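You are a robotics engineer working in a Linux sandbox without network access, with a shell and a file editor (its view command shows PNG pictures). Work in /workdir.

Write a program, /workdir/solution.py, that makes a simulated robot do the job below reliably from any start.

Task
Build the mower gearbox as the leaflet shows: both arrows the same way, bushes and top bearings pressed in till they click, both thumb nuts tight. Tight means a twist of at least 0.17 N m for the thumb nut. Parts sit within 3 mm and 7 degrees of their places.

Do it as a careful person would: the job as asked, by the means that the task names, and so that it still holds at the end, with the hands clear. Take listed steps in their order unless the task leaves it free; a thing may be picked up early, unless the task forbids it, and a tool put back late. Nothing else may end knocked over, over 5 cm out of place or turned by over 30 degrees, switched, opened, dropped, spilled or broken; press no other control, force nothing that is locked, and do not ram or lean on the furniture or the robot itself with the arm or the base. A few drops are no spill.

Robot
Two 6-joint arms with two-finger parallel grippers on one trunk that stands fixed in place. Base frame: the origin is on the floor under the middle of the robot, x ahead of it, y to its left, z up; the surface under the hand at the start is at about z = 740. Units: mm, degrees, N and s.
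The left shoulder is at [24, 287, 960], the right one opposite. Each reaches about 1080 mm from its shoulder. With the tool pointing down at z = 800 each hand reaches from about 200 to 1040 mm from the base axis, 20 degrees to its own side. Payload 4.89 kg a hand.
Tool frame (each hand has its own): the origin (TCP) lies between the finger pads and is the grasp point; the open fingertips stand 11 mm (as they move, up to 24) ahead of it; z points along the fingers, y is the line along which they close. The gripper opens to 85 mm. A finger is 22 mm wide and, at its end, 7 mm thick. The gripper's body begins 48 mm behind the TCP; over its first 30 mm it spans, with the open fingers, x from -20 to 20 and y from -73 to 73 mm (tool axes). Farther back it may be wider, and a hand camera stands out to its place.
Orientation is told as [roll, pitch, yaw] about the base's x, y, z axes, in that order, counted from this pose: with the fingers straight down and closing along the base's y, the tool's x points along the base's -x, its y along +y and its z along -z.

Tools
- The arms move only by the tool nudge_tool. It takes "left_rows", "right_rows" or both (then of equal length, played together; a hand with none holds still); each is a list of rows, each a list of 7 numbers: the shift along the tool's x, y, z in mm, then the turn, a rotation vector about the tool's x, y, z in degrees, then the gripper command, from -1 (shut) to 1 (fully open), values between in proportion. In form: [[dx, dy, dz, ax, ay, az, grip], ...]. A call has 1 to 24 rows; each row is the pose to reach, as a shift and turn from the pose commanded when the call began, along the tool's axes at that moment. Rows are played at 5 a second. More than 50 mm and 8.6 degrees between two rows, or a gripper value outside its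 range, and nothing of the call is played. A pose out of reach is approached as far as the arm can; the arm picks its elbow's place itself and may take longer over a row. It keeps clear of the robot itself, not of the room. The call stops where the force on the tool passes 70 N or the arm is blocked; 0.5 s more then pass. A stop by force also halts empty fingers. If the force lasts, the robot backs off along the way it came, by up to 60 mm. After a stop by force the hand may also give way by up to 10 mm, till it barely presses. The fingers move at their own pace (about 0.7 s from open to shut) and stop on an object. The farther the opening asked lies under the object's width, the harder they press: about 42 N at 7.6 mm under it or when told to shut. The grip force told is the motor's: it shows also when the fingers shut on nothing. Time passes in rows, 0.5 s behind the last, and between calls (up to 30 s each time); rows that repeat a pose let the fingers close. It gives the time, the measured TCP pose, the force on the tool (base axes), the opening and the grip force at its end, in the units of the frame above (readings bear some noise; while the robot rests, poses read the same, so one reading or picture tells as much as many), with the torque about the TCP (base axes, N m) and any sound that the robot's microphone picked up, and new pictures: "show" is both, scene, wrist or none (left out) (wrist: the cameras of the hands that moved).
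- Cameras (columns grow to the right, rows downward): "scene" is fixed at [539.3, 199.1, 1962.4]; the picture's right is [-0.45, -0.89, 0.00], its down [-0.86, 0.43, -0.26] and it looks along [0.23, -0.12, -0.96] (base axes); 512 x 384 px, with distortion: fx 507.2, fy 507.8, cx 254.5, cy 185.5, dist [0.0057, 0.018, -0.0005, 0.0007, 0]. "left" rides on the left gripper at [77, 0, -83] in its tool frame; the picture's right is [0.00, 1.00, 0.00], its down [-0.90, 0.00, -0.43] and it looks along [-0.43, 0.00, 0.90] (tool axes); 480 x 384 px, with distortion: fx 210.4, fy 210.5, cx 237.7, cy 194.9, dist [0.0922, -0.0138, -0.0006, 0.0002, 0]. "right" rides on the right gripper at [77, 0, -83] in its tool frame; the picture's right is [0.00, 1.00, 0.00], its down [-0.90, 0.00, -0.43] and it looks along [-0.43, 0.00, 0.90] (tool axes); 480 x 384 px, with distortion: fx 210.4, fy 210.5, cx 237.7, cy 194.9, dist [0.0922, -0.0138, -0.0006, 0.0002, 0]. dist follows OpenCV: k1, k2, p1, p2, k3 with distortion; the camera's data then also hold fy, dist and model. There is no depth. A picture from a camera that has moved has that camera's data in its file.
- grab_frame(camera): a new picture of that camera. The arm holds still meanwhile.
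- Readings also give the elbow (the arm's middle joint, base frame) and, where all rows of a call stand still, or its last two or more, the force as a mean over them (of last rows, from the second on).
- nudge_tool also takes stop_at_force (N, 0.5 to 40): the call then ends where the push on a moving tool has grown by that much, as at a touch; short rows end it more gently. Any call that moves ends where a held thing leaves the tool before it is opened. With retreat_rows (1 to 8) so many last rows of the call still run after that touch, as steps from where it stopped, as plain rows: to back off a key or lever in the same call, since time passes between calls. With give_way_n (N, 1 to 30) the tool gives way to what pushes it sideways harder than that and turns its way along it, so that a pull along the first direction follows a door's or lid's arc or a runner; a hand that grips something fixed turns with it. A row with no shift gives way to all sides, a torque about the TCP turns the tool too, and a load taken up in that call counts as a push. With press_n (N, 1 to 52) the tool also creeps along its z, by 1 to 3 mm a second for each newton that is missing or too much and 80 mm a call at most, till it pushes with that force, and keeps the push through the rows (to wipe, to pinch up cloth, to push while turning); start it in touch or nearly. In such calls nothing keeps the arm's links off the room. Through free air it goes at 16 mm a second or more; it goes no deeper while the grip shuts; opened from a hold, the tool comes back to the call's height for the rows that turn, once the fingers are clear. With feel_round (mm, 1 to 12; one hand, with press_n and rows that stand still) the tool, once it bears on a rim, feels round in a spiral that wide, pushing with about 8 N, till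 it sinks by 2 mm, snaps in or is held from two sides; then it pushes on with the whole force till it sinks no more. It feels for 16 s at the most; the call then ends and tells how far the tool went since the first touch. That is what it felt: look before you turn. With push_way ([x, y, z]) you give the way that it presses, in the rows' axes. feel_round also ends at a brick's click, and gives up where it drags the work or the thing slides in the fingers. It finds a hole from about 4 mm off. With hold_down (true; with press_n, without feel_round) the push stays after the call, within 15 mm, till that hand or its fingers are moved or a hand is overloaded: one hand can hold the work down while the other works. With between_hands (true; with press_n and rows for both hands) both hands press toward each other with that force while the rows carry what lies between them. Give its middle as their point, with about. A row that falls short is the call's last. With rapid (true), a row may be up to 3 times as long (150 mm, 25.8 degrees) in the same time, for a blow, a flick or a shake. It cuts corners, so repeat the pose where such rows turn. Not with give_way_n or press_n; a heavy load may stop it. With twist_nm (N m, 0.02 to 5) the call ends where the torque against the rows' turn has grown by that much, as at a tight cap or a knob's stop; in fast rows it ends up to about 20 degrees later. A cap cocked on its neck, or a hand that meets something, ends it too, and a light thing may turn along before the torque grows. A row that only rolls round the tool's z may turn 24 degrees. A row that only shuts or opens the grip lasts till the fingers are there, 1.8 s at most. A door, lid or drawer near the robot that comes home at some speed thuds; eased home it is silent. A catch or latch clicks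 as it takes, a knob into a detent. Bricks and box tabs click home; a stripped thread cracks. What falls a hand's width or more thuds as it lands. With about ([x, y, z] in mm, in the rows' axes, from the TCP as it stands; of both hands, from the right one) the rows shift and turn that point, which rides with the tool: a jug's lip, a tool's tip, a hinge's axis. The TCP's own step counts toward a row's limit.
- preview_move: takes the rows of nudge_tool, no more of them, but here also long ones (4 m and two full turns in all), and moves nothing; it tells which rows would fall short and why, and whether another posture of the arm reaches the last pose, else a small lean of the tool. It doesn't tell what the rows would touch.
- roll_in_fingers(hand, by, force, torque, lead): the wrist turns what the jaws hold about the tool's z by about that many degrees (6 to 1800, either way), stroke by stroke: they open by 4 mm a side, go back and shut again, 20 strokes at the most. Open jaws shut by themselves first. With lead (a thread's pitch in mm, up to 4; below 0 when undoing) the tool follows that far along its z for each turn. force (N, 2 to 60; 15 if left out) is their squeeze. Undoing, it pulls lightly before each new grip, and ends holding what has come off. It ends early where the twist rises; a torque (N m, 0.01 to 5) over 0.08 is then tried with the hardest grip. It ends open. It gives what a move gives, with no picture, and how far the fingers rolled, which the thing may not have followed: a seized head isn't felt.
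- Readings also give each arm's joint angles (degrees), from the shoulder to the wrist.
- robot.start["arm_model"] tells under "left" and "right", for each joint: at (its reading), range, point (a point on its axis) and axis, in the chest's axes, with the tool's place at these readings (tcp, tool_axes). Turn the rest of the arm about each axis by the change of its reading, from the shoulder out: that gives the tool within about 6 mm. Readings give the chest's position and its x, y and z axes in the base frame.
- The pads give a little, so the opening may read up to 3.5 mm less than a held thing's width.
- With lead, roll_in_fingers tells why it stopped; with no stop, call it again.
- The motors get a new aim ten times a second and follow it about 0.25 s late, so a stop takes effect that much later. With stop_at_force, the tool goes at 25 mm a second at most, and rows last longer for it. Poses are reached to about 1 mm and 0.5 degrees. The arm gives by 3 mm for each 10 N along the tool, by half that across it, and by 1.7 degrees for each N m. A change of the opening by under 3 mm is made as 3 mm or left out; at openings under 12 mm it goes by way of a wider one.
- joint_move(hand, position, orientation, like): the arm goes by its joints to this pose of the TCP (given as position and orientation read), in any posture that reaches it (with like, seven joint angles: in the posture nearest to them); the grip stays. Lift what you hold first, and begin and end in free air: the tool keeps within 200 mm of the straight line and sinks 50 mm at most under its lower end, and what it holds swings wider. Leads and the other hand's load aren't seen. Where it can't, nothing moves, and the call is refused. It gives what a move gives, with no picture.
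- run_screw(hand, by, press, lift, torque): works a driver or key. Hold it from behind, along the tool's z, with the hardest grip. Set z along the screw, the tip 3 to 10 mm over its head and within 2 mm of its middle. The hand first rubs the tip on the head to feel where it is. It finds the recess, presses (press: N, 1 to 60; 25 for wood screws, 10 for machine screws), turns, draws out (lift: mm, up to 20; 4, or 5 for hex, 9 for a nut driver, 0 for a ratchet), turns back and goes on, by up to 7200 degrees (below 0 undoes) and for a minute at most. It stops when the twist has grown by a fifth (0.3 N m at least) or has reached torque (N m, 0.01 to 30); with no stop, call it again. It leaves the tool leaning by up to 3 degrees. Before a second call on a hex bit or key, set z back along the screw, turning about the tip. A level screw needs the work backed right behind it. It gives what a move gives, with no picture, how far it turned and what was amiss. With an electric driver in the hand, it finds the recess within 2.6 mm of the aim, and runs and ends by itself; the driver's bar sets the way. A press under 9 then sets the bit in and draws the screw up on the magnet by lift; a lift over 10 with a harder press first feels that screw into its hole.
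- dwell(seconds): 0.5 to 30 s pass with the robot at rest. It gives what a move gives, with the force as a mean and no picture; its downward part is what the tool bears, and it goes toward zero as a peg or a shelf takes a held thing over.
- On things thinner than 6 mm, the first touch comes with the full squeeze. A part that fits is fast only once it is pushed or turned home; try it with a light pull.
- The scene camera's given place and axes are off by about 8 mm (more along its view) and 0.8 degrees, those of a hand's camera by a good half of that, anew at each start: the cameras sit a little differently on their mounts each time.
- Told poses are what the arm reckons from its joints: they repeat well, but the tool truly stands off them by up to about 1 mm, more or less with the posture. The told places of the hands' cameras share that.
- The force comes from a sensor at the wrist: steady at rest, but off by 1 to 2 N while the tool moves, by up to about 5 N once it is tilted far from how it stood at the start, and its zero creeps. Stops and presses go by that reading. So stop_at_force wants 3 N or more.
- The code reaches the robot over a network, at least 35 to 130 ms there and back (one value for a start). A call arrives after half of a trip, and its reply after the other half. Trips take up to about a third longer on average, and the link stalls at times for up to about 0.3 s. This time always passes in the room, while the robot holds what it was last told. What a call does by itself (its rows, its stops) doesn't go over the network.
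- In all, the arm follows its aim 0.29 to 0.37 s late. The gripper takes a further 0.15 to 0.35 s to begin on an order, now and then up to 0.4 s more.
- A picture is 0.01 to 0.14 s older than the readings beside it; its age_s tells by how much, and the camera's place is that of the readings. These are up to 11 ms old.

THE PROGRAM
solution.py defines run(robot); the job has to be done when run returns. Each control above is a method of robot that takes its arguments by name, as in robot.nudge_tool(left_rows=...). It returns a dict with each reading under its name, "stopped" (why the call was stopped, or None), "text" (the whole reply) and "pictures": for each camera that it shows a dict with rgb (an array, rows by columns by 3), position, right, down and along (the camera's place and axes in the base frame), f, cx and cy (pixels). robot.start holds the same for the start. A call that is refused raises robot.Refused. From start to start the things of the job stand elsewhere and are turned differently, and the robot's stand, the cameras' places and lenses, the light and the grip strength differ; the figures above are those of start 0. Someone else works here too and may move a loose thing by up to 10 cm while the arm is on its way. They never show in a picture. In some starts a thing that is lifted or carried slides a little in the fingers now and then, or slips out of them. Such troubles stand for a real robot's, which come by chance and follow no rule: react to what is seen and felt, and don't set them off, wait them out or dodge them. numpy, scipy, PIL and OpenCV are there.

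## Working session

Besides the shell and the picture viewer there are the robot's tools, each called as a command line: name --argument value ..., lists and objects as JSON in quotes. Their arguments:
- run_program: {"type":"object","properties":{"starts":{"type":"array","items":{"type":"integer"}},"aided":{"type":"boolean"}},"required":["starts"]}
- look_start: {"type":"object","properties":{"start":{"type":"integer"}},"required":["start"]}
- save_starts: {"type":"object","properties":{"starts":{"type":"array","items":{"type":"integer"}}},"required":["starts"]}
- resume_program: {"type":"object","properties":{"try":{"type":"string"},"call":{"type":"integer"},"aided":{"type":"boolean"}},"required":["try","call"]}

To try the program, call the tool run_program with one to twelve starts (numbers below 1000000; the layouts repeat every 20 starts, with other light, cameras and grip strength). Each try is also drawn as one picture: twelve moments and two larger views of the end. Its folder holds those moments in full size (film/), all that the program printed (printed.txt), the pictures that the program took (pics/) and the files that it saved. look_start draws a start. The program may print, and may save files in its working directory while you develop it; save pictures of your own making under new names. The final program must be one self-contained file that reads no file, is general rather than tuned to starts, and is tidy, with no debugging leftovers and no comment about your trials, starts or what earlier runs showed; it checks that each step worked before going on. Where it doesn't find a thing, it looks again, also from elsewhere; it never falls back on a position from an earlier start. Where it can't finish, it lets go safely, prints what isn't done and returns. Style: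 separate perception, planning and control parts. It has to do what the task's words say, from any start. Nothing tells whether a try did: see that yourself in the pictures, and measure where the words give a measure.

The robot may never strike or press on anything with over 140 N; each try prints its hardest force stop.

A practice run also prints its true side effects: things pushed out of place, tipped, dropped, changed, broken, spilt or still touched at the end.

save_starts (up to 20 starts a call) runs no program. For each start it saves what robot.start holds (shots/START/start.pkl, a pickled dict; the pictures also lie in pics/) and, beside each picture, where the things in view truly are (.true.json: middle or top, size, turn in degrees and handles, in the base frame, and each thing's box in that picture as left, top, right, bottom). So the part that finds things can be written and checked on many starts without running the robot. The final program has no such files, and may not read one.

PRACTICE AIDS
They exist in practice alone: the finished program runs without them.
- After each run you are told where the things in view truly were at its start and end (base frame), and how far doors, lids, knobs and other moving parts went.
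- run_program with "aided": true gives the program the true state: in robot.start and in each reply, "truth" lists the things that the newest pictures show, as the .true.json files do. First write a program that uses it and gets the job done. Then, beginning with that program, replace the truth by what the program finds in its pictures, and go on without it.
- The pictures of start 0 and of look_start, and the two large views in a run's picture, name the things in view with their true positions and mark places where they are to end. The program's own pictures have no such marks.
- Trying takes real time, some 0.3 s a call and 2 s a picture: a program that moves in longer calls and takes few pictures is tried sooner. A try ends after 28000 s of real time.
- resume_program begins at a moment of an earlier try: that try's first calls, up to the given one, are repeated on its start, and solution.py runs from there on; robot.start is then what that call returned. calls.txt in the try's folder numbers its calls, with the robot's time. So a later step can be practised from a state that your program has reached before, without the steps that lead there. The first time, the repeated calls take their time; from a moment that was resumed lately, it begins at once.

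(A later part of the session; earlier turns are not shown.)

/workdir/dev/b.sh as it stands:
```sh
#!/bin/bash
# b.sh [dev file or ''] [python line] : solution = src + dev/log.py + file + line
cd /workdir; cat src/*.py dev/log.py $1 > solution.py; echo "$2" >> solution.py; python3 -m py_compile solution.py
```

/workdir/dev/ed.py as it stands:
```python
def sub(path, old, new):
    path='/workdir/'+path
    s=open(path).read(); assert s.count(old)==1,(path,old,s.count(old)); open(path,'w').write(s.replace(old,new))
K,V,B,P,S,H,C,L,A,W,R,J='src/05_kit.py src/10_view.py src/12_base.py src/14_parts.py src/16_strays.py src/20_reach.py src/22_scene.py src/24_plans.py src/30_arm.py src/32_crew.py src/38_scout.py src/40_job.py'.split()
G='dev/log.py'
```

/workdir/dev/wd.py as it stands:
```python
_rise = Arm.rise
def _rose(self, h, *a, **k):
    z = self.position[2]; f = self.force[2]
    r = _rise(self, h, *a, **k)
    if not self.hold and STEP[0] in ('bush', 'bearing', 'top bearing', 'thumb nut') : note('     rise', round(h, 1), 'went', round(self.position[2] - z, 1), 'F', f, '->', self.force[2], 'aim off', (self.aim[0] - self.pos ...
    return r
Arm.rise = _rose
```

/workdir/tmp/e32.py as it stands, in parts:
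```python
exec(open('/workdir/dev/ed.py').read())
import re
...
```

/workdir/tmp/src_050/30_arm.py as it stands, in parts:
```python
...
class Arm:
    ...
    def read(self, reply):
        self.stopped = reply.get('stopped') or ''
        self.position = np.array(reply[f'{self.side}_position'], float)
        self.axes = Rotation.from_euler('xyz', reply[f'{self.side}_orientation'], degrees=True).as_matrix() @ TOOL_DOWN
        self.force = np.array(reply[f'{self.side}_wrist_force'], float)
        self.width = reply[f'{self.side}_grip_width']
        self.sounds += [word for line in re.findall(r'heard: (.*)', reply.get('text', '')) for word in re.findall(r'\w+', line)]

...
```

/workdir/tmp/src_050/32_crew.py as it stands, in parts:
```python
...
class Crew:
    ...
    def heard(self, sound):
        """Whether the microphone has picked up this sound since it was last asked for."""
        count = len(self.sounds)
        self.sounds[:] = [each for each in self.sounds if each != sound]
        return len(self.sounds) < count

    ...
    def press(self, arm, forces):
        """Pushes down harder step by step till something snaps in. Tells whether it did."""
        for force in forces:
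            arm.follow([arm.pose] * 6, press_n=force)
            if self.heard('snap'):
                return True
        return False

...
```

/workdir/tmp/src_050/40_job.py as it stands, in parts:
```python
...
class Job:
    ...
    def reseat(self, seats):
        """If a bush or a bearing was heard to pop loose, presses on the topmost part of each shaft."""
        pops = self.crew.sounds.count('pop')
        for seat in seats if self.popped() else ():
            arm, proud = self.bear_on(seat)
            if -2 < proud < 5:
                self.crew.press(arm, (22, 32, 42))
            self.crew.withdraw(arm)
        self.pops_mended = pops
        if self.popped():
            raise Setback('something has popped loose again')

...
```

View /workdir/tmp/c114.png

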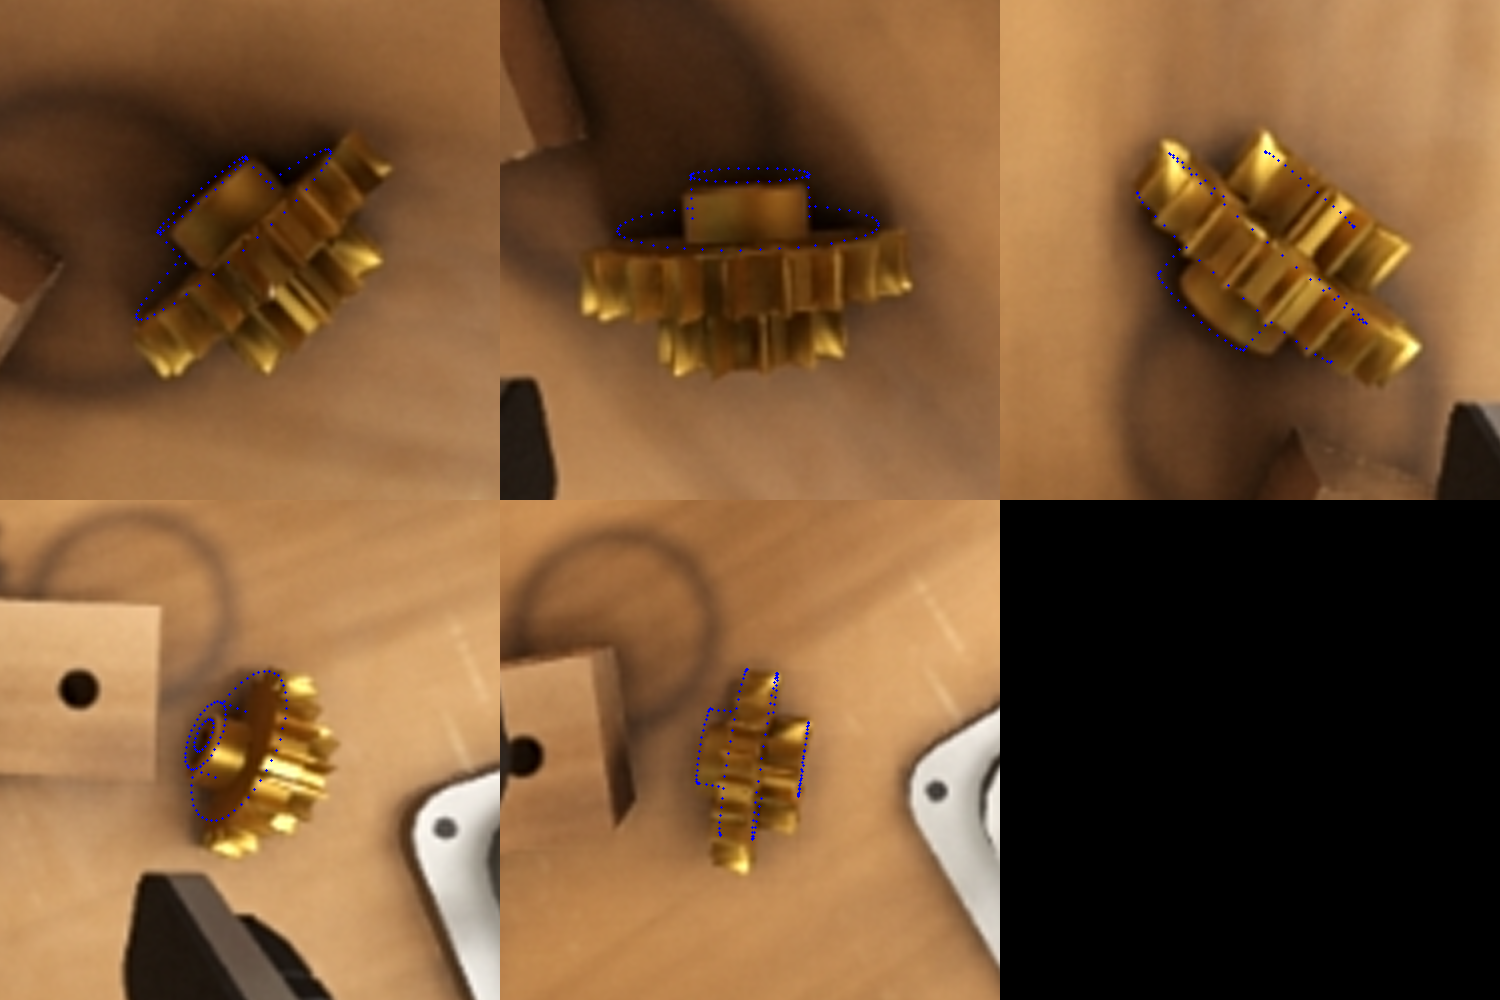

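```bash
cd /workdir; python3 - <<'E'
exec(open('/workdir/dev/ed.py').read())
sub(J,'''            if -2 < proud < 5:
                self.crew.press(arm, (22, 32, 42))
''','''            if -2 < proud < 5:
                self.crew.heard('snap')
                self.crew.press(arm, (22, 32, 42))
''')
E
sed -i "s/STEP\[0\] in ('bush', 'bearing', 'top bearing', 'thumb nut')/STEP[0] in ('cover', 'check of the bearings')/" dev/wd.py
dev/b.sh dev/wd.py ''
```

```text
(no output)
```

run_program --starts '[118,146,120,121,122,123,124,125,127,128,129,138]'

```text
start 118: the program ran to its end; ended at 1530 s after 644 calls; force stops 0; side effects: none; picture: runs/051_start118/film.png
truly, at the start (base frame, mm): gearbox base middle [830.0, 50.0, 783.0], turned -90.0 degrees; long shaft middle [896.0, 365.0, 793.0], turned -91.0 degrees; short shaft middle [895.0, 325.0, 783.0], turned -91.0 degrees; short shaft middle [895.0, 285.0, 783.0], turned -91.0 degrees; gear spacer middle [728.0, 106.0, 746.0], turned 170.0 degrees; large gear middle [662.0, 167.0, 752.0], turned 154.0 degrees; double gear middle [752.0, 528.0, 756.0], turned 175.0 degrees; small gear middle [1040.0, 393.0, 750.0], turned 60.0 degrees; gearbox cover middle [942.0, -216.0, 768.0], turned 134.0 degrees; hollow dowel middle [686.0, 540.0, 751.0], turned -72.0 degrees; hollow dowel middle [963.0, 203.0, 751.0], turned -131.0 degrees; belt pulley middle [683.0, -249.0, 751.0], turned 70.0 degrees; bronze bush middle [763.0, 253.0, 749.0], turned 44.0 degrees; bronze bush middle [953.0, 85.0, 749.0], turned -22.0 degrees; bronze bush middle [823.0, 257.0, 749.0], turned 126.0 degrees; top bearing middle [724.0, -56.0, 748.0], turned -40.0 degrees
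truly, at the end (base frame, mm): gearbox base middle [772.0, 17.0, 783.0], turned -90.0 degrees; gearbox cover middle [772.0, 18.0, 786.0], turned -90.0 degrees; belt pulley middle [772.0, 67.0, 835.0], turned -114.0 degrees; top bearing middle [772.0, 24.0, 815.0], turned -167.0 degrees; top bearing middle [772.0, -19.0, 815.0], turned 75.0 degrees; thumb nut middle [772.0, 109.0, 821.0], turned -101.0 degrees; thumb nut middle [772.0, -75.0, 821.0], turned 149.0 degrees
top bearing: the fingers did not find the top bearing
The gearbox is built.
clock 1530.1 cpu 102

start 146: the program ran to its end; ended at 1385 s after 593 calls; force stops 0; side effects: none; picture: runs/051_start146/film.png
truly, at the start (base frame, mm): gearbox base middle [838.0, -52.0, 783.0], turned -79.0 degrees; long shaft middle [955.0, 204.0, 793.0], turned -118.0 degrees; short shaft middle [936.0, 169.0, 783.0], turned -118.0 degrees; short shaft middle [918.0, 133.0, 783.0], turned -118.0 degrees; gear spacer middle [866.0, 319.0, 746.0], turned -118.0 degrees; large gear middle [722.0, 378.0, 752.0], turned -86.0 degrees; double gear middle [888.0, 400.0, 756.0], turned -97.0 degrees; small gear middle [639.0, 282.0, 750.0], turned 118.0 degrees; gearbox cover middle [933.0, -335.0, 768.0], turned 115.0 degrees; hollow dowel middle [806.0, 219.0, 751.0], turned -22.0 degrees; hollow dowel middle [976.0, -45.0, 751.0], turned 76.0 degrees; belt pulley middle [692.0, -54.0, 751.0], turned 64.0 degrees; bronze bush middle [733.0, 223.0, 749.0], turned -163.0 degrees; bronze bush middle [983.0, -112.0, 749.0], turned 142.0 degrees; bronze bush middle [621.0, 86.0, 749.0], turned 105.0 degrees; top bearing middle [696.0, -168.0, 748.0], turned -24.0 degrees
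truly, at the end (base frame, mm): gearbox base middle [750.0, -20.0, 783.0], turned -79.0 degrees; small gear middle [740.0, 29.0, 788.0], turned 112.0 degrees; gearbox cover middle [750.0, -20.0, 786.0], turned -78.0 degrees; belt pulley middle [740.0, 27.0, 835.0], turned 5.0 degrees; top bearing middle [757.0, -56.0, 815.0], turned 172.0 degrees; top bearing middle [749.0, -14.0, 815.0], turned -151.0 degrees; thumb nut middle [768.0, -110.0, 821.0], turned 110.0 degrees; thumb nut middle [733.0, 71.0, 821.0], turned -140.0 degrees
small gear: the small gear has slipped out of the fingers
The gearbox is built.
clock 1385.2 cpu 69

start 120: the program ran to its end; ended at 1436 s after 611 calls; force stops 0; side effects: none; picture: runs/051_start120/film.png
truly, at the start (base frame, mm): gearbox base middle [877.0, -93.0, 783.0], turned 3.0 degrees; long shaft middle [873.0, 214.0, 793.0], turned -61.0 degrees; short shaft middle [893.0, 179.0, 783.0], turned -61.0 degrees; short shaft middle [912.0, 144.0, 783.0], turned -61.0 degrees; gear spacer middle [620.0, 157.0, 746.0], turned -111.0 degrees; large gear middle [759.0, 596.0, 752.0], turned -103.0 degrees; double gear middle [717.0, 454.0, 756.0], turned 126.0 degrees; small gear middle [634.0, 340.0, 750.0], turned 124.0 degrees; gearbox cover middle [918.0, -306.0, 768.0], turned 166.0 degrees; hollow dowel middle [719.0, 308.0, 751.0], turned -96.0 degrees; hollow dowel middle [979.0, 263.0, 751.0], turned -133.0 degrees; belt pulley middle [744.0, -326.0, 751.0], turned -168.0 degrees; bronze bush middle [916.0, 6.0, 749.0], turned -116.0 degrees; bronze bush middle [645.0, 90.0, 749.0], turned 92.0 degrees; bronze bush middle [741.0, 119.0, 749.0], turned 80.0 degrees; top bearing middle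 [736.0, -237.0, 748.0], turned 147.0 degrees
truly, at the end (base frame, mm): gearbox base middle [747.0, -14.0, 783.0], turned 2.0 degrees; gearbox cover middle [747.0, -15.0, 786.0], turned 2.0 degrees; belt pulley middle [697.0, -17.0, 835.0], turned 18.0 degrees; top bearing middle [784.0, -13.0, 815.0], turned 145.0 degrees; top bearing middle [741.0, -15.0, 815.0], turned 2.0 degrees; thumb nut middle [655.0, -18.0, 821.0], turned 168.0 degrees; thumb nut middle [839.0, -11.0, 821.0], turned -8.0 degrees
small gear: the small gear has slipped out of the fingers
The gearbox is built.
clock 1436.0 cpu 62

start 121: the program ran to its end; ended at 1405 s after 591 calls; force stops 0; side effects: none; picture: runs/051_start121/film.png
truly, at the start (base frame, mm): gearbox base middle [816.0, -38.0, 783.0], turned -87.0 degrees; long shaft middle [1012.0, 208.0, 793.0], turned -68.0 degrees; short shaft middle [1027.0, 171.0, 783.0], turned -68.0 degrees; short shaft middle [1042.0, 134.0, 783.0], turned -68.0 degrees; gear spacer middle [911.0, 318.0, 746.0], turned -6.0 degrees; large gear middle [688.0, 194.0, 752.0], turned -9.0 degrees; double gear middle [778.0, 267.0, 756.0], turned -11.0 degrees; small gear middle [816.0, 192.0, 750.0], turned 176.0 degrees; gearbox cover middle [812.0, -408.0, 768.0], turned 66.0 degrees; hollow dowel middle [998.0, -23.0, 751.0], turned -93.0 degrees; hollow dowel middle [706.0, -75.0, 751.0], turned 30.0 degrees; belt pulley middle [852.0, -239.0, 751.0], turned -13.0 degrees; bronze bush middle [846.0, 257.0, 749.0], turned -21.0 degrees; bronze bush middle [899.0, 49.0, 749.0], turned -100.0 degrees; bronze bush middle [698.0, 26.0, 749.0], turned 49.0 degrees; top bearing middle [703.0, -114.0, 748.0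], turned 18.0 degrees
truly, at the end (base frame, mm): gearbox base middle [777.0, 7.0, 783.0], turned -87.0 degrees; small gear middle [775.0, 55.0, 788.0], turned 160.0 degrees; gearbox cover middle [777.0, 6.0, 786.0], turned -87.0 degrees; belt pulley middle [774.0, 54.0, 835.0], turned -14.0 degrees; top bearing middle [779.0, -31.0, 815.0], turned -68.0 degrees; top bearing middle [777.0, 12.0, 815.0], turned 42.0 degrees; thumb nut middle [772.0, 99.0, 821.0], turned -30.0 degrees; thumb nut middle [781.0, -85.0, 821.0], turned -28.0 degrees
short shaft: the short shaft is not where it was
The gearbox is built.
clock 1404.7 cpu 93

start 122: the program ran to its end; ended at 1495 s after 625 calls; force stops 0; side effects: none; picture: runs/051_start122/film.png
truly, at the start (base frame, mm): gearbox base middle [932.0, -42.0, 783.0], turned 62.0 degrees; long shaft middle [930.0, 230.0, 793.0], turned -97.0 degrees; short shaft middle [925.0, 190.0, 783.0], turned -97.0 degrees; short shaft middle [920.0, 151.0, 783.0], turned -97.0 degrees; gear spacer middle [860.0, 245.0, 746.0], turned -55.0 degrees; large gear middle [689.0, 237.0, 752.0], turned 73.0 degrees; double gear middle [1046.0, 270.0, 756.0], turned -92.0 degrees; small gear middle [801.0, 184.0, 750.0], turned -154.0 degrees; gearbox cover middle [949.0, -367.0, 768.0], turned -67.0 degrees; hollow dowel middle [637.0, 117.0, 751.0], turned -95.0 degrees; hollow dowel middle [794.0, -22.0, 751.0], turned 149.0 degrees; belt pulley middle [738.0, -460.0, 751.0], turned 23.0 degrees; bronze bush middle [806.0, 262.0, 749.0], turned 129.0 degrees; bronze bush middle [794.0, 400.0, 749.0], turned 129.0 degrees; bronze bush middle [768.0, 326.0, 749.0], turned 63.0 degrees; top bearing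 middle [783.0, 74.0, 748.0], turned 149.0 degrees
truly, at the end (base frame, mm): gearbox base middle [789.0, -57.0, 783.0], turned 60.0 degrees; short shaft middle [807.0, -25.0, 784.0], turned 60.0 degrees; double gear middle [786.0, -62.0, 782.0], turned -33.0 degrees; small gear middle [764.0, -99.0, 788.0], turned -155.0 degrees; gearbox cover middle [789.0, -57.0, 786.0], turned 60.0 degrees; hollow dowel middle [834.0, 23.0, 758.0], turned 151.0 degrees; belt pulley middle [765.0, -99.0, 835.0], turned 24.0 degrees; top bearing middle [786.0, -62.0, 815.0], turned -83.0 degrees; top bearing middle [807.0, -25.0, 815.0], turned -172.0 degrees; thumb nut middle [834.0, 23.0, 821.0], turned -164.0 degrees; thumb nut middle [743.0, -137.0, 821.0], turned -169.0 degrees
double gear: the fingers did not find the double gear
The gearbox is built.
clock 1495.3 cpu 114

start 123: the program ran to its end; ended at 1337 s after 585 calls; force stops 0; side effects: none; picture: runs/051_start123/film.png
truly, at the start (base frame, mm): gearbox base middle [844.0, -40.0, 783.0], turned -95.0 degrees; long shaft middle [941.0, 252.0, 793.0], turned -95.0 degrees; short shaft middle [938.0, 212.0, 783.0], turned -95.0 degrees; short shaft middle [934.0, 172.0, 783.0], turned -95.0 degrees; gear spacer middle [895.0, 331.0, 746.0], turned 146.0 degrees; large gear middle [687.0, 43.0, 752.0], turned -5.0 degrees; double gear middle [747.0, 241.0, 756.0], turned -25.0 degrees; small gear middle [843.0, 311.0, 750.0], turned 65.0 degrees; gearbox cover middle [927.0, -311.0, 768.0], turned -90.0 degrees; hollow dowel middle [750.0, 41.0, 751.0], turned -47.0 degrees; hollow dowel middle [873.0, 236.0, 751.0], turned 37.0 degrees; belt pulley middle [715.0, -130.0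, 751.0], turned 5.0 degrees; bronze bush middle [817.0, 179.0, 749.0], turned 97.0 degrees; bronze bush middle [941.0, 19.0, 749.0], turned 13.0 degrees; bronze bush middle [668.0, -62.0, 749.0], turned 175.0 degrees; top bearing middle [725.0, -362.0, 748.0], turned -62.0 degrees
truly, at the end (base frame, mm): gearbox base middle [772.0, -22.0, 783.0], turned -95.0 degrees; small gear middle [777.0, 27.0, 788.0], turned 47.0 degrees; gearbox cover middle [772.0, -22.0, 786.0], turned -95.0 degrees; belt pulley middle [776.0, 27.0, 835.0], turned -21.0 degrees; top bearing middle [768.0, -59.0, 815.0], turned -130.0 degrees; top bearing middle [772.0, -16.0, 815.0], turned 107.0 degrees; thumb nut middle [764.0, -113.0, 821.0], turned 171.0 degrees; thumb nut middle [781.0, 70.0, 821.0], turned -180.0 degrees
bush: the bush is not where it was
The gearbox is built.
clock 1337.0 cpu 66

start 124: the program ran to its end; ended at 1342 s after 545 calls; force stops 0; side effects: none; picture: runs/051_start124/film.png
truly, at the start (base frame, mm): gearbox base middle [898.0, -29.0, 783.0], turned -123.0 degrees; long shaft middle [895.0, 229.0, 793.0], turned -80.0 degrees; short shaft middle [902.0, 190.0, 783.0], turned -80.0 degrees; short shaft middle [909.0, 151.0, 783.0], turned -80.0 degrees; gear spacer middle [739.0, 326.0, 746.0], turned 49.0 degrees; large gear middle [718.0, -8.0, 752.0], turned -106.0 degrees; double gear middle [773.0, 248.0, 756.0], turned -157.0 degrees; small gear middle [817.0, 341.0, 750.0], turned 176.0 degrees; gearbox cover middle [867.0, -327.0, 768.0], turned -1.0 degrees; hollow dowel middle [610.0, 67.0, 751.0], turned 111.0 degrees; hollow dowel middle [933.0, 286.0, 751.0], turned -121.0 degrees; belt pulley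 middle [719.0, -416.0, 751.0], turned -100.0 degrees; bronze bush middle [991.0, 310.0, 749.0], turned 129.0 degrees; bronze bush middle [741.0, 446.0, 749.0], turned 53.0 degrees; bronze bush middle [665.0, 75.0, 749.0], turned -54.0 degrees; top bearing middle [654.0, -401.0, 748.0], turned 104.0 degrees
truly, at the end (base frame, mm): gearbox base middle [733.0, 18.0, 783.0], turned -124.0 degrees; gearbox cover middle [732.0, 18.0, 786.0], turned -125.0 degrees; belt pulley middle [760.0, 58.0, 835.0], turned 88.0 degrees; top bearing middle [711.0, -13.0, 815.0], turned 140.0 degrees; top bearing middle [736.0, 23.0, 815.0], turned 0.0 degrees; thumb nut middle [681.0, -58.0, 821.0], turned 76.0 degrees; thumb nut middle [785.0, 94.0, 821.0], turned 22.0 degrees
The gearbox is built.
clock 1342.0 cpu 47

start 125: the program ran to its end; ended at 1563 s after 675 calls; force stops 0; side effects: none; picture: runs/051_start125/film.png
truly, at the start (base frame, mm): gearbox base middle [814.0, -8.0, 783.0], turned 179.0 degrees; long shaft middle [920.0, 190.0, 793.0], turned -90.0 degrees; short shaft middle [920.0, 150.0, 783.0], turned -90.0 degrees; short shaft middle [920.0, 110.0, 783.0], turned -90.0 degrees; gear spacer middle [995.0, 64.0, 746.0], turned -126.0 degrees; large gear middle [973.0, 315.0, 752.0], turned -176.0 degrees; double gear middle [720.0, 319.0, 756.0], turned 128.0 degrees; small gear middle [1007.0, 165.0, 750.0], turned 40.0 degrees; gearbox cover middle [828.0, -316.0, 768.0], turned 92.0 degrees; hollow dowel middle [859.0, -106.0, 751.0], turned -15.0 degrees; hollow dowel middle [907.0, -196.0, 751.0], turned 40.0 degrees; belt pulley middle [747.0, -539.0, 751.0], turned 74.0 degrees; bronze bush middle [677.0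, -245.0, 749.0], turned 151.0 degrees; bronze bush middle [894.0, 274.0, 749.0], turned 79.0 degrees; bronze bush middle [744.0, 96.0, 749.0], turned 70.0 degrees; top bearing middle [929.0, -254.0, 748.0], turned -19.0 degrees
truly, at the end (base frame, mm): gearbox base middle [750.0, 3.0, 783.0], turned 180.0 degrees; small gear middle [800.0, 3.0, 788.0], turned 86.0 degrees; gearbox cover middle [750.0, 3.0, 786.0], turned -180.0 degrees; belt pulley middle [799.0, 2.0, 835.0], turned -101.0 degrees; top bearing middle [756.0, 3.0, 815.0], turned 177.0 degrees; top bearing middle [713.0, 2.0, 815.0], turned 109.0 degrees; thumb nut middle [658.0, 3.0, 821.0], turned -50.0 degrees; thumb nut middle [842.0, 3.0, 821.0], turned 179.0 degrees
bush: the bush has slipped out of the fingers
short shaft: something stands in the way of the short shaft
large gear: the large gear has slipped out of the fingers
The gearbox is built.
clock 1562.7 cpu 116

start 127: the program ran to its end; ended at 1434 s after 613 calls; force stops 0; side effects: none; picture: runs/051_start127/film.png
truly, at the start (base frame, mm): gearbox base middle [770.0, 81.0, 783.0], turned -38.0 degrees; long shaft middle [914.0, 445.0, 793.0], turned -85.0 degrees; short shaft middle [917.0, 405.0, 783.0], turned -85.0 degrees; short shaft middle [920.0, 365.0, 783.0], turned -85.0 degrees; gear spacer middle [649.0, 275.0, 746.0], turned -81.0 degrees; large gear middle [758.0, 475.0, 752.0], turned -99.0 degrees; double gear middle [811.0, 267.0, 756.0], turned 44.0 degrees; small gear middle [687.0, 535.0, 750.0], turned -88.0 degrees; gearbox cover middle [979.0, -221.0, 768.0], turned -10.0 degrees; hollow dowel middle [692.0, 347.0, 751.0], turned -114.0 degrees; hollow dowel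 middle [678.0, 237.0, 751.0], turned 67.0 degrees; belt pulley middle [746.0, -151.0, 751.0], turned -9.0 degrees; bronze bush middle [943.0, 284.0, 749.0], turned 56.0 degrees; bronze bush middle [895.0, 662.0, 749.0], turned -129.0 degrees; bronze bush middle [925.0, 108.0, 749.0], turned -82.0 degrees; top bearing middle [869.0, -117.0, 748.0], turned 0.0 degrees
truly, at the end (base frame, mm): gearbox base middle [753.0, 81.0, 783.0], turned -39.0 degrees; gearbox cover middle [754.0, 82.0, 786.0], turned -39.0 degrees; belt pulley middle [715.0, 113.0, 835.0], turned -1.0 degrees; top bearing middle [749.0, 86.0, 815.0], turned -3.0 degrees; top bearing middle [783.0, 59.0, 815.0], turned 103.0 degrees; thumb nut middle [825.0, 24.0, 821.0], turned 129.0 degrees; thumb nut middle [681.0, 139.0, 821.0], turned 56.0 degrees; shaft rack middle [917.0, 405.0, 754.0], turned -85.0 degrees
small gear: the small gear has slipped out of the fingers
cover: the cover does not go right down, or a bush has popped loose under it
top bearing: something stands in the way of the top bearing
The gearbox is built.
clock 1433.5 cpu 59

start 128: the program ran to its end; ended at 1337 s after 568 calls; force stops 0; side effects: none; picture: runs/051_start128/film.png
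truly, at the start (base frame, mm): gearbox base middle [822.0, 45.0, 783.0], turned -87.0 degrees; long shaft middle [886.0, 313.0, 793.0], turned -111.0 degrees; short shaft middle [872.0, 275.0, 783.0], turned -111.0 degrees; short shaft middle [857.0, 238.0, 783.0], turned -111.0 degrees; gear spacer middle [982.0, 274.0, 746.0], turned 105.0 degrees; large gear middle [927.0, 438.0, 752.0], turned 180.0 degrees; double gear middle [664.0, 446.0, 756.0], turned 87.0 degrees; small gear middle [710.0, 339.0, 750.0], turned -174.0 degrees; gearbox cover middle [940.0, -306.0, 768.0], turned -68.0 degrees; hollow dowel middle [683.0, 287.0, 751.0], turned 48.0 degrees; hollow dowel middle [801.0, 210.0, 751.0], turned -11.0 degrees; belt pulley middle [647.0, -140.0, 751.0], turned -31.0 degrees; bronze bush middle [715.0, 171.0, 749.0], turned 176.0 degrees; bronze bush middle [966.0, -8.0, 749.0], turned -173.0 degrees; bronze bush middle [651.0, 226.0, 749.0], turned -121.0 degrees; top bearing middle [728.0, 4.0, 748.0], turned -150.0 degrees
truly, at the end (base frame, mm): gearbox base middle [771.0, 21.0, 783.0], turned -87.0 degrees; gearbox cover middle [771.0, 22.0, 786.0], turned -87.0 degrees; belt pulley middle [768.0, 70.0, 835.0], turned 154.0 degrees; top bearing middle [770.0, 28.0, 815.0], turned 107.0 degrees; top bearing middle [773.0, -15.0, 815.0], turned 85.0 degrees; thumb nut middle [776.0, -71.0, 821.0], turned 27.0 degrees; thumb nut middle [766.0, 113.0, 821.0], turned 80.0 degrees
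The gearbox is built.
clock 1336.8 cpu 53

start 129: the program ran to its end; ended at 1284 s after 517 calls; force stops 0; side effects: none; picture: runs/051_start129/film.png
truly, at the start (base frame, mm): gearbox base middle [819.0, -157.0, 783.0], turned -176.0 degrees; long shaft middle [824.0, 90.0, 793.0], turned -71.0 degrees; short shaft middle [837.0, 53.0, 783.0], turned -71.0 degrees; short shaft middle [850.0, 15.0, 783.0], turned -71.0 degrees; gear spacer middle [740.0, 33.0, 746.0], turned -143.0 degrees; large gear middle [936.0, 138.0, 752.0], turned -86.0 degrees; double gear middle [636.0, 257.0, 756.0], turned -78.0 degrees; small gear middle [726.0, 150.0, 750.0], turned -110.0 degrees; gearbox cover middle [967.0, -412.0, 768.0], turned -78.0 degrees; hollow dowel middle [729.0, -247.0, 751.0], turned 97.0 degrees; hollow dowel middle [891.0, -42.0, 751.0], turned 167.0 degrees; belt pulley middle [689.0, -333.0, 751.0], turned -68.0 degrees; bronze bush middle [703.0, -42.0, 749.0], turned -90.0 degrees; bronze bush middle [835.0, 169.0, 749.0], turned 41.0 degrees; bronze bush middle [711.0, 348.0, 749.0], turned -84.0 degrees; top bearing middle [982.0, -65.0, 748.0], turned -145.0 degrees
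truly, at the end (base frame, mm): gearbox base middle [819.0, -157.0, 783.0], turned -176.0 degrees; large gear middle [782.0, -158.0, 778.0], turned 5.0 degrees; gearbox cover middle [819.0, -157.0, 786.0], turned -176.0 degrees; belt pulley middle [868.0, -154.0, 835.0], turned 91.0 degrees; top bearing middle [782.0, -159.0, 815.0], turned 173.0 degrees; top bearing middle [825.0, -156.0, 815.0], turned -33.0 degrees; thumb nut middle [727.0, -163.0, 821.0], turned -37.0 degrees; thumb nut middle [911.0, -150.0, 821.0], turned 153.0 degrees
The gearbox is built.
clock 1284.0 cpu 49

start 138: the program ran to its end; ended at 1389 s after 578 calls; force stops 0; side effects: none; picture: runs/051_start138/film.png
truly, at the start (base frame, mm): gearbox base middle [830.0, 50.0, 783.0], turned -90.0 degrees; long shaft middle [896.0, 365.0, 793.0], turned -91.0 degrees; short shaft middle [895.0, 325.0, 783.0], turned -91.0 degrees; short shaft middle [895.0, 285.0, 783.0], turned -91.0 degrees; gear spacer middle [728.0, 106.0, 746.0], turned 170.0 degrees; large gear middle [662.0, 167.0, 752.0], turned 154.0 degrees; double gear middle [752.0, 528.0, 756.0], turned 175.0 degrees; small gear middle [1040.0, 393.0, 750.0], turned 60.0 degrees; gearbox cover middle [942.0, -216.0, 768.0], turned 134.0 degrees; hollow dowel middle [686.0, 540.0, 751.0], turned -72.0 degrees; hollow dowel middle [963.0, 203.0, 751.0], turned -131.0 degrees; belt pulley middle [683.0, -249.0, 751.0], turned 70.0 degrees; bronze bush middle [763.0, 253.0, 749.0], turned 44.0 degrees; bronze bush middle [953.0, 85.0, 749.0], turned -22.0 degrees; bronze bush middle [823.0, 257.0, 749.0], turned 126.0 degrees; top bearing middle [724.0, -56.0, 748.0], turned -40.0 degrees
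truly, at the end (base frame, mm): gearbox base middle [811.0, 50.0, 783.0], turned -90.0 degrees; gearbox cover middle [811.0, 50.0, 786.0], turned -90.0 degrees; belt pulley middle [811.0, 99.0, 835.0], turned 62.0 degrees; top bearing middle [811.0, 56.0, 815.0], turned 54.0 degrees; top bearing middle [811.0, 13.0, 815.0], turned 112.0 degrees; thumb nut middle [812.0, 142.0, 821.0], turned -2.0 degrees; thumb nut middle [811.0, -42.0, 821.0], turned -84.0 degrees
base: the fingers met something on their way down
short shaft: the short shaft is not where it was
The gearbox is built.
clock 1389.2 cpu 114
```

```bash
cd /workdir; grep -c "'pop'" runs/051_*/notes.txt; for f in $(grep -l "'pop'" runs/051_*/notes.txt); do echo == $f; grep -B7 -A22 "'pop'" $f | cut -c1-170 | head -90; done; echo; grep -h "pressed" runs/051_*/notes.txt | awk '{print $4}' | sort | uniq -c
```

```text
runs/051_start118/notes.txt:0
runs/051_start120/notes.txt:0
runs/051_start121/notes.txt:0
runs/051_start122/notes.txt:0
runs/051_start123/notes.txt:0
runs/051_start124/notes.txt:0
runs/051_start125/notes.txt:0
runs/051_start127/notes.txt:0
runs/051_start128/notes.txt:0
runs/051_start129/notes.txt:0
runs/051_start138/notes.txt:0
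runs/051_start146/notes.txt:0

     71 True
```

```bash
cd /workdir; grep -h -o "\['[a-z ,']*'\]" runs/051_*/notes.txt | sort | uniq -c; grep -A40 "STEP cover" runs/051_start127/notes.txt | cut -c1-190; echo; grep -h -A12 "STEP cover" runs/051_start1{18,20,28}/notes.txt | cut -c1-150
```

```text
     72 ['snap']
[375 689] STEP cover cpu 49
[379 698]   body [748.65  85.42 740.4 ] 141.53 moved [1.21 0.07 0.4 ] 0.01 0.61 185
[381 701]   body [ 974.   -220.12  739.88] 170.13 moved [ 0.18 -0.22 -0.35] -0.01 0.81 232
[384 708]   picked right cover yaw 170 tilt -16 lean 0 w 42.0 [-0.1 -1.1  0.1] tips 46.0
[390 724]   lowered 34.7 end 13.5 yaw 142 F [-0.3 -0.5 -4.6] w 42.0
[393 729]   lowered 23.8 end 13.5 yaw 142 F [ 0.1 -0.5 -3. ] w 42.0
[394 733] PRINT cover: the cover does not go right down, or a bush has popped loose under it
[398 743]   lowered 5.5 end -3.5 yaw 170 F [ 0.2 -0.7 -2.3] w 42.0
[400 745]      rise 23.0 went 23.1 F -0.1 -> 0.2 aim off [ 0.07  0.19 -0.07]
[400 745]   set down [ 979.91 -221.15  740.23] 170 -16
[402 748]   body [748.68  85.69 740.31] 141.56 moved [0.03 0.27 0.31] 0.03 0.62 185
[404 752]   body [ 973.9  -219.5   739.84] 170.49 moved [-0.1   0.62 -0.38] 0.37 0.83 237
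[407 758]   picked right cover yaw 170 tilt -16 lean 0 w 42.0 [-0.3 -0.5 -0.1] tips 46.4
[413 777]   lowered 17.9 end 13.5 yaw 142 F [-0.1 -0.4 -3.2] w 42.0
[415 780]      rise 30 went 30.0 F -0.1 -> -0.2 aim off [-0.16 -0.23  0.12]
[415 780] STEP thumb nut cpu 50
[415 780]   adopt thumb nut False
[421 787]   body [749.74  86.6  740.65] 141.46 moved [1.06 0.91 0.65] -0.1 0.79 132
[423 790]   locate thumb nut [ 683.87 -273.03  740.  ] moved [-0.33  0.26  0.  ]
[426 796]   picked right thumb nut yaw 136 tilt 0 lean 0 w 22.9 [ 0.6  0.3 -0.3] tips 3.3
[431 809]   lowered 86.1 end 76.9 yaw 142 F [-1.5 -1.9  0.5] w 22.9
[433 812]   lowered 86.3 end 76.9 yaw 142 F [-1.9 -0.4  0.9] w 22.9
[435 814]   lowered 85.7 end 76.9 yaw 142 F [-1.  -2.3  0.9] w 22.9
[437 816]   lowered 85.5 end 76.9 yaw 142 F [-0.4 -0.3 -0.7] w 22.9
[440 821]   lowered 81.1 end 76.9 yaw 142 F [-1.3 -3.4  1.7] w 22.9
[441 886]    !! right roll_in_fingers [681.5, 138.8, 845.1] [-1.0, 0.4, 0.0] 34.9 []  ['fingers rolled: 1160.0']
[442 950]    !! right roll_in_fingers [681.3, 138.7, 842.6] [-0.6, -0.4, 0.6] 34.9 []  ['fingers rolled: 900.0']
[443 975]    !! right roll_in_fingers [681.3, 138.8, 842.2] [-0.7, 0.1, 0.2] 34.4 [] the twist at the wrist rose to the torque asked for ['fingers rolled: 103.0']
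[450 986]   bears -0.19 F [-0.4  0.1  1.4] w 13.2
[453 990] STEP thumb nut cpu 51
[453 990]   adopt thumb nut False
[456 995]   locate thumb nut [924.18 -65.43 740.  ] moved [ 1.55 -0.03  0.  ]
[459 1001]   picked right thumb nut yaw -136 tilt -10 lean 0 w 22.9 [-1.  -0.3  1.2] tips 3.1
[463 1009]   lowered -0.2 end -3.5 yaw -125 F [-0.8 -0.1  1.2] w 22.9
[465 1012]   set down [861. -66. 740.] -125 -10
[471 1022]   body [749.65  86.87 740.27] 141.46 moved [-0.09  0.27  0.27] -0.0 0.76 250
[473 1027]   locate thumb nut [860.43 -66.31 740.  ] moved [-0.57 -0.31  0.  ]
[476 1033]   picked right thumb nut yaw -105 tilt 0 lean 0 w 23.9 [-1.  -0.4  0.1] tips 4.1
[481 1046]   lowered 86.7 end 76.9 yaw 141 F [-1.  -0.2  0.1] w 23.5
[483 1052]    !! right nudge_tool [825.5, 23.8, 849.6] [-0.1, -0.4, 1.2] 22.9 [] stopped in row 2 (right hand): it sank and bears again, or is held from two sides []
[485 1055]   lowered 81.3 end 76.9 yaw 141 F [-0.2 -0.2  0.3] w 22.9

[374 668] STEP cover cpu 43
[378 677]   body [772.11  22.68 740.22] 90.31 moved [ 1.09 -0.03  0.22] -0.08 0.78 170
[380 681]   body [ 946.82 -219.8   740.05] 314.43 moved [-0.43 -0.25  0.07] -0.05 0.96 246
[383 688]   picked right cover yaw 494 tilt -8 lean 0 w 41.9 [-1.9 -0.3 -0.1] tips 46.4
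[389 706]   lowered 29.0 end 13.5 yaw 270 F [-0.9  0.5 -3.3] w 41.9
[392 710]   lowered 18.1 end 13.5 yaw 270 F [-1.  -0.5 -1.8] w 41.9
[394 713]      rise 30 went 29.6 F -0.1 -> 0.0 aim off [-0.06 -0.46  0.33]
[394 713] STEP thumb nut cpu 43
[394 713]   adopt thumb nut False
[400 720]   body [772.06  23.67 740.38] 89.97 moved [-0.06  0.99  0.38] -0.34 0.8 245
[402 723]   locate thumb nut [648.58  72.38 740.  ] moved [0.61 0.32 0.  ]
[405 729]   picked right thumb nut yaw -90 tilt 0 lean 0 w 23.2 [-0.9  0.2 -0.3] tips 3.3
[409 737]   lowered 85.5 end 76.9 yaw 270 F [-1.2  0.4 -0.2] w 23.2
--
[427 788] STEP cover cpu 53
[431 797]   body [741.4  -14.19 740.08] 182.27 moved [-0.21  0.08  0.08] -0.06 0.71 130
[433 800]   body [ 924.54 -307.67  740.28] 345.54 moved [-0.27 -0.11 -0.13] -0.07 0.97 175
[436 808]   picked right cover yaw 526 tilt 0 lean 0 w 42.0 [ 0.7 -0.4 -0.9] tips 46.1
[441 825]   lowered 19.0 end 13.5 yaw 362 F [-0.2 -0.4 -4.2] w 42.0
[443 828]      rise 30 went 30.1 F -1.0 -> -1.3 aim off [ 0.15  0.03 -0.1 ]
[443 828] STEP thumb nut cpu 54
[443 828]   adopt thumb nut False
[449 837]   body [741.27 -14.82 740.54] 182.22 moved [-0.14 -0.63  0.54] -0.05 0.84 135
[451 841]   locate thumb nut [ 704.93 -162.09  740.  ] moved [-0.07 -0.09  0.  ]
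[454 848]   picked right thumb nut yaw -4 tilt 0 lean 0 w 23.9 [ 1.   0.3 -0.5] tips 3.7
[458 859]   lowered 81.7 end 76.9 yaw 182 F [ 1.4  0.9 -3.3] w 23.9
[459 926]    !! right roll_in_fingers [655.4, -17.8, 846.7] [0.6, 0.5, -1.1] 35.7 []  ['fingers rolled: 1210.0']
--
[370 666] STEP cover cpu 43
[374 675]   body [771.01  25.92 740.6 ] 93.37 moved [ 0.   -0.28  0.6 ] -0.03 0.79 149
[376 678]   body [ 937.96 -301.    740.09] 112.11 moved [ 0.24 -0.16 -0.12] -0.0 0.97 208
[379 685]   picked right cover yaw 112 tilt 0 lean 0 w 42.1 [-0.2 -0.4  0. ] tips 46.0
[385 703]   lowered 18.9 end 13.5 yaw 93 F [ 0.2  0.3 -4.3] w 42.1
[387 706]      rise 30 went 30.1 F 0.0 -> -0.6 aim off [-0.11 -0.05 -0.03]
[387 706] STEP thumb nut cpu 43
[387 706]   adopt thumb nut False
[390 711]   locate thumb nut [992.09 -90.11 740.  ] moved [0.7 0.5 0. ]
[393 717]   picked right thumb nut yaw -153 tilt -19 lean 0 w 23.1 [-0.9  0.1 -0.3] tips 3.8
[397 726]   lowered 0.1 end -3.5 yaw -153 F [-0.4  0.8  0. ] w 23.1
[399 729]   set down [ 897. -186.  740.] -153 -19
[405 736]   body [770.63  27.04 740.81] 93.17 moved [-0.38  1.11  0.81] -0.2 0.87 243
```

```bash
cd /workdir; cat src/*.py > solution.py; python3 -m py_compile solution.py && md5sum solution.py; cp solution.py tmp/final_052.py; rm -rf tmp/src_052; cp -r src tmp/src_052; diff tmp/final_050.py solution.py; grep -nEi "open\(|pickle|truth|imwrite|\.save\(|trial|start [0-9]|earlier run|debug|todo" solution.py; grep -n "print(" solution.py; sed -n 1,30p solution.py; awk 'length>145' solution.py | wc -l
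```

```text
b6c1778d29dfa31611b8939c37f22dc1  solution.py
2564a2565
>                 self.crew.heard('snap')
2357:                print(f'{name}: {setback}')
2652:                print(f'clearing up: {trouble}')
2662:        print('The gearbox is built.')
2664:        print(f'Stopped: {reason}. Not done: {", ".join(name for name, _ in steps)}.')
"""Builds the mower gearbox of the leaflet with two arms.

The file has five parts: the kit's measures, perception, planning, control and the job itself.
Lengths are in mm, angles in degrees and forces in N, all in the robot's base frame.
"""
import itertools
import re
from dataclasses import dataclass, field, replace
from functools import cached_property, lru_cache, partial

import cv2
import numpy as np
from scipy.ndimage import gaussian_filter1d, maximum_filter
from scipy.optimize import least_squares, linear_sum_assignment
from scipy.spatial import cKDTree
from scipy.spatial.transform import Rotation

UP = np.array([0.0, 0.0, 1.0])
TOOL_DOWN = np.diag([-1.0, 1.0, -1.0])


def wrap(angle):
    return (angle + 180.0) % 360.0 - 180.0


def attitude(yaw, tilt=0.0):
    """The axes of a thing that is turned by yaw and whose top leans backwards by tilt."""
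    (c, s, _), (ct, st, _) = heading(yaw), heading(tilt)
    return np.array([[c * ct, -s, -c * st], [s * ct, c, -s * st], [st, 0, ct]])

0
```

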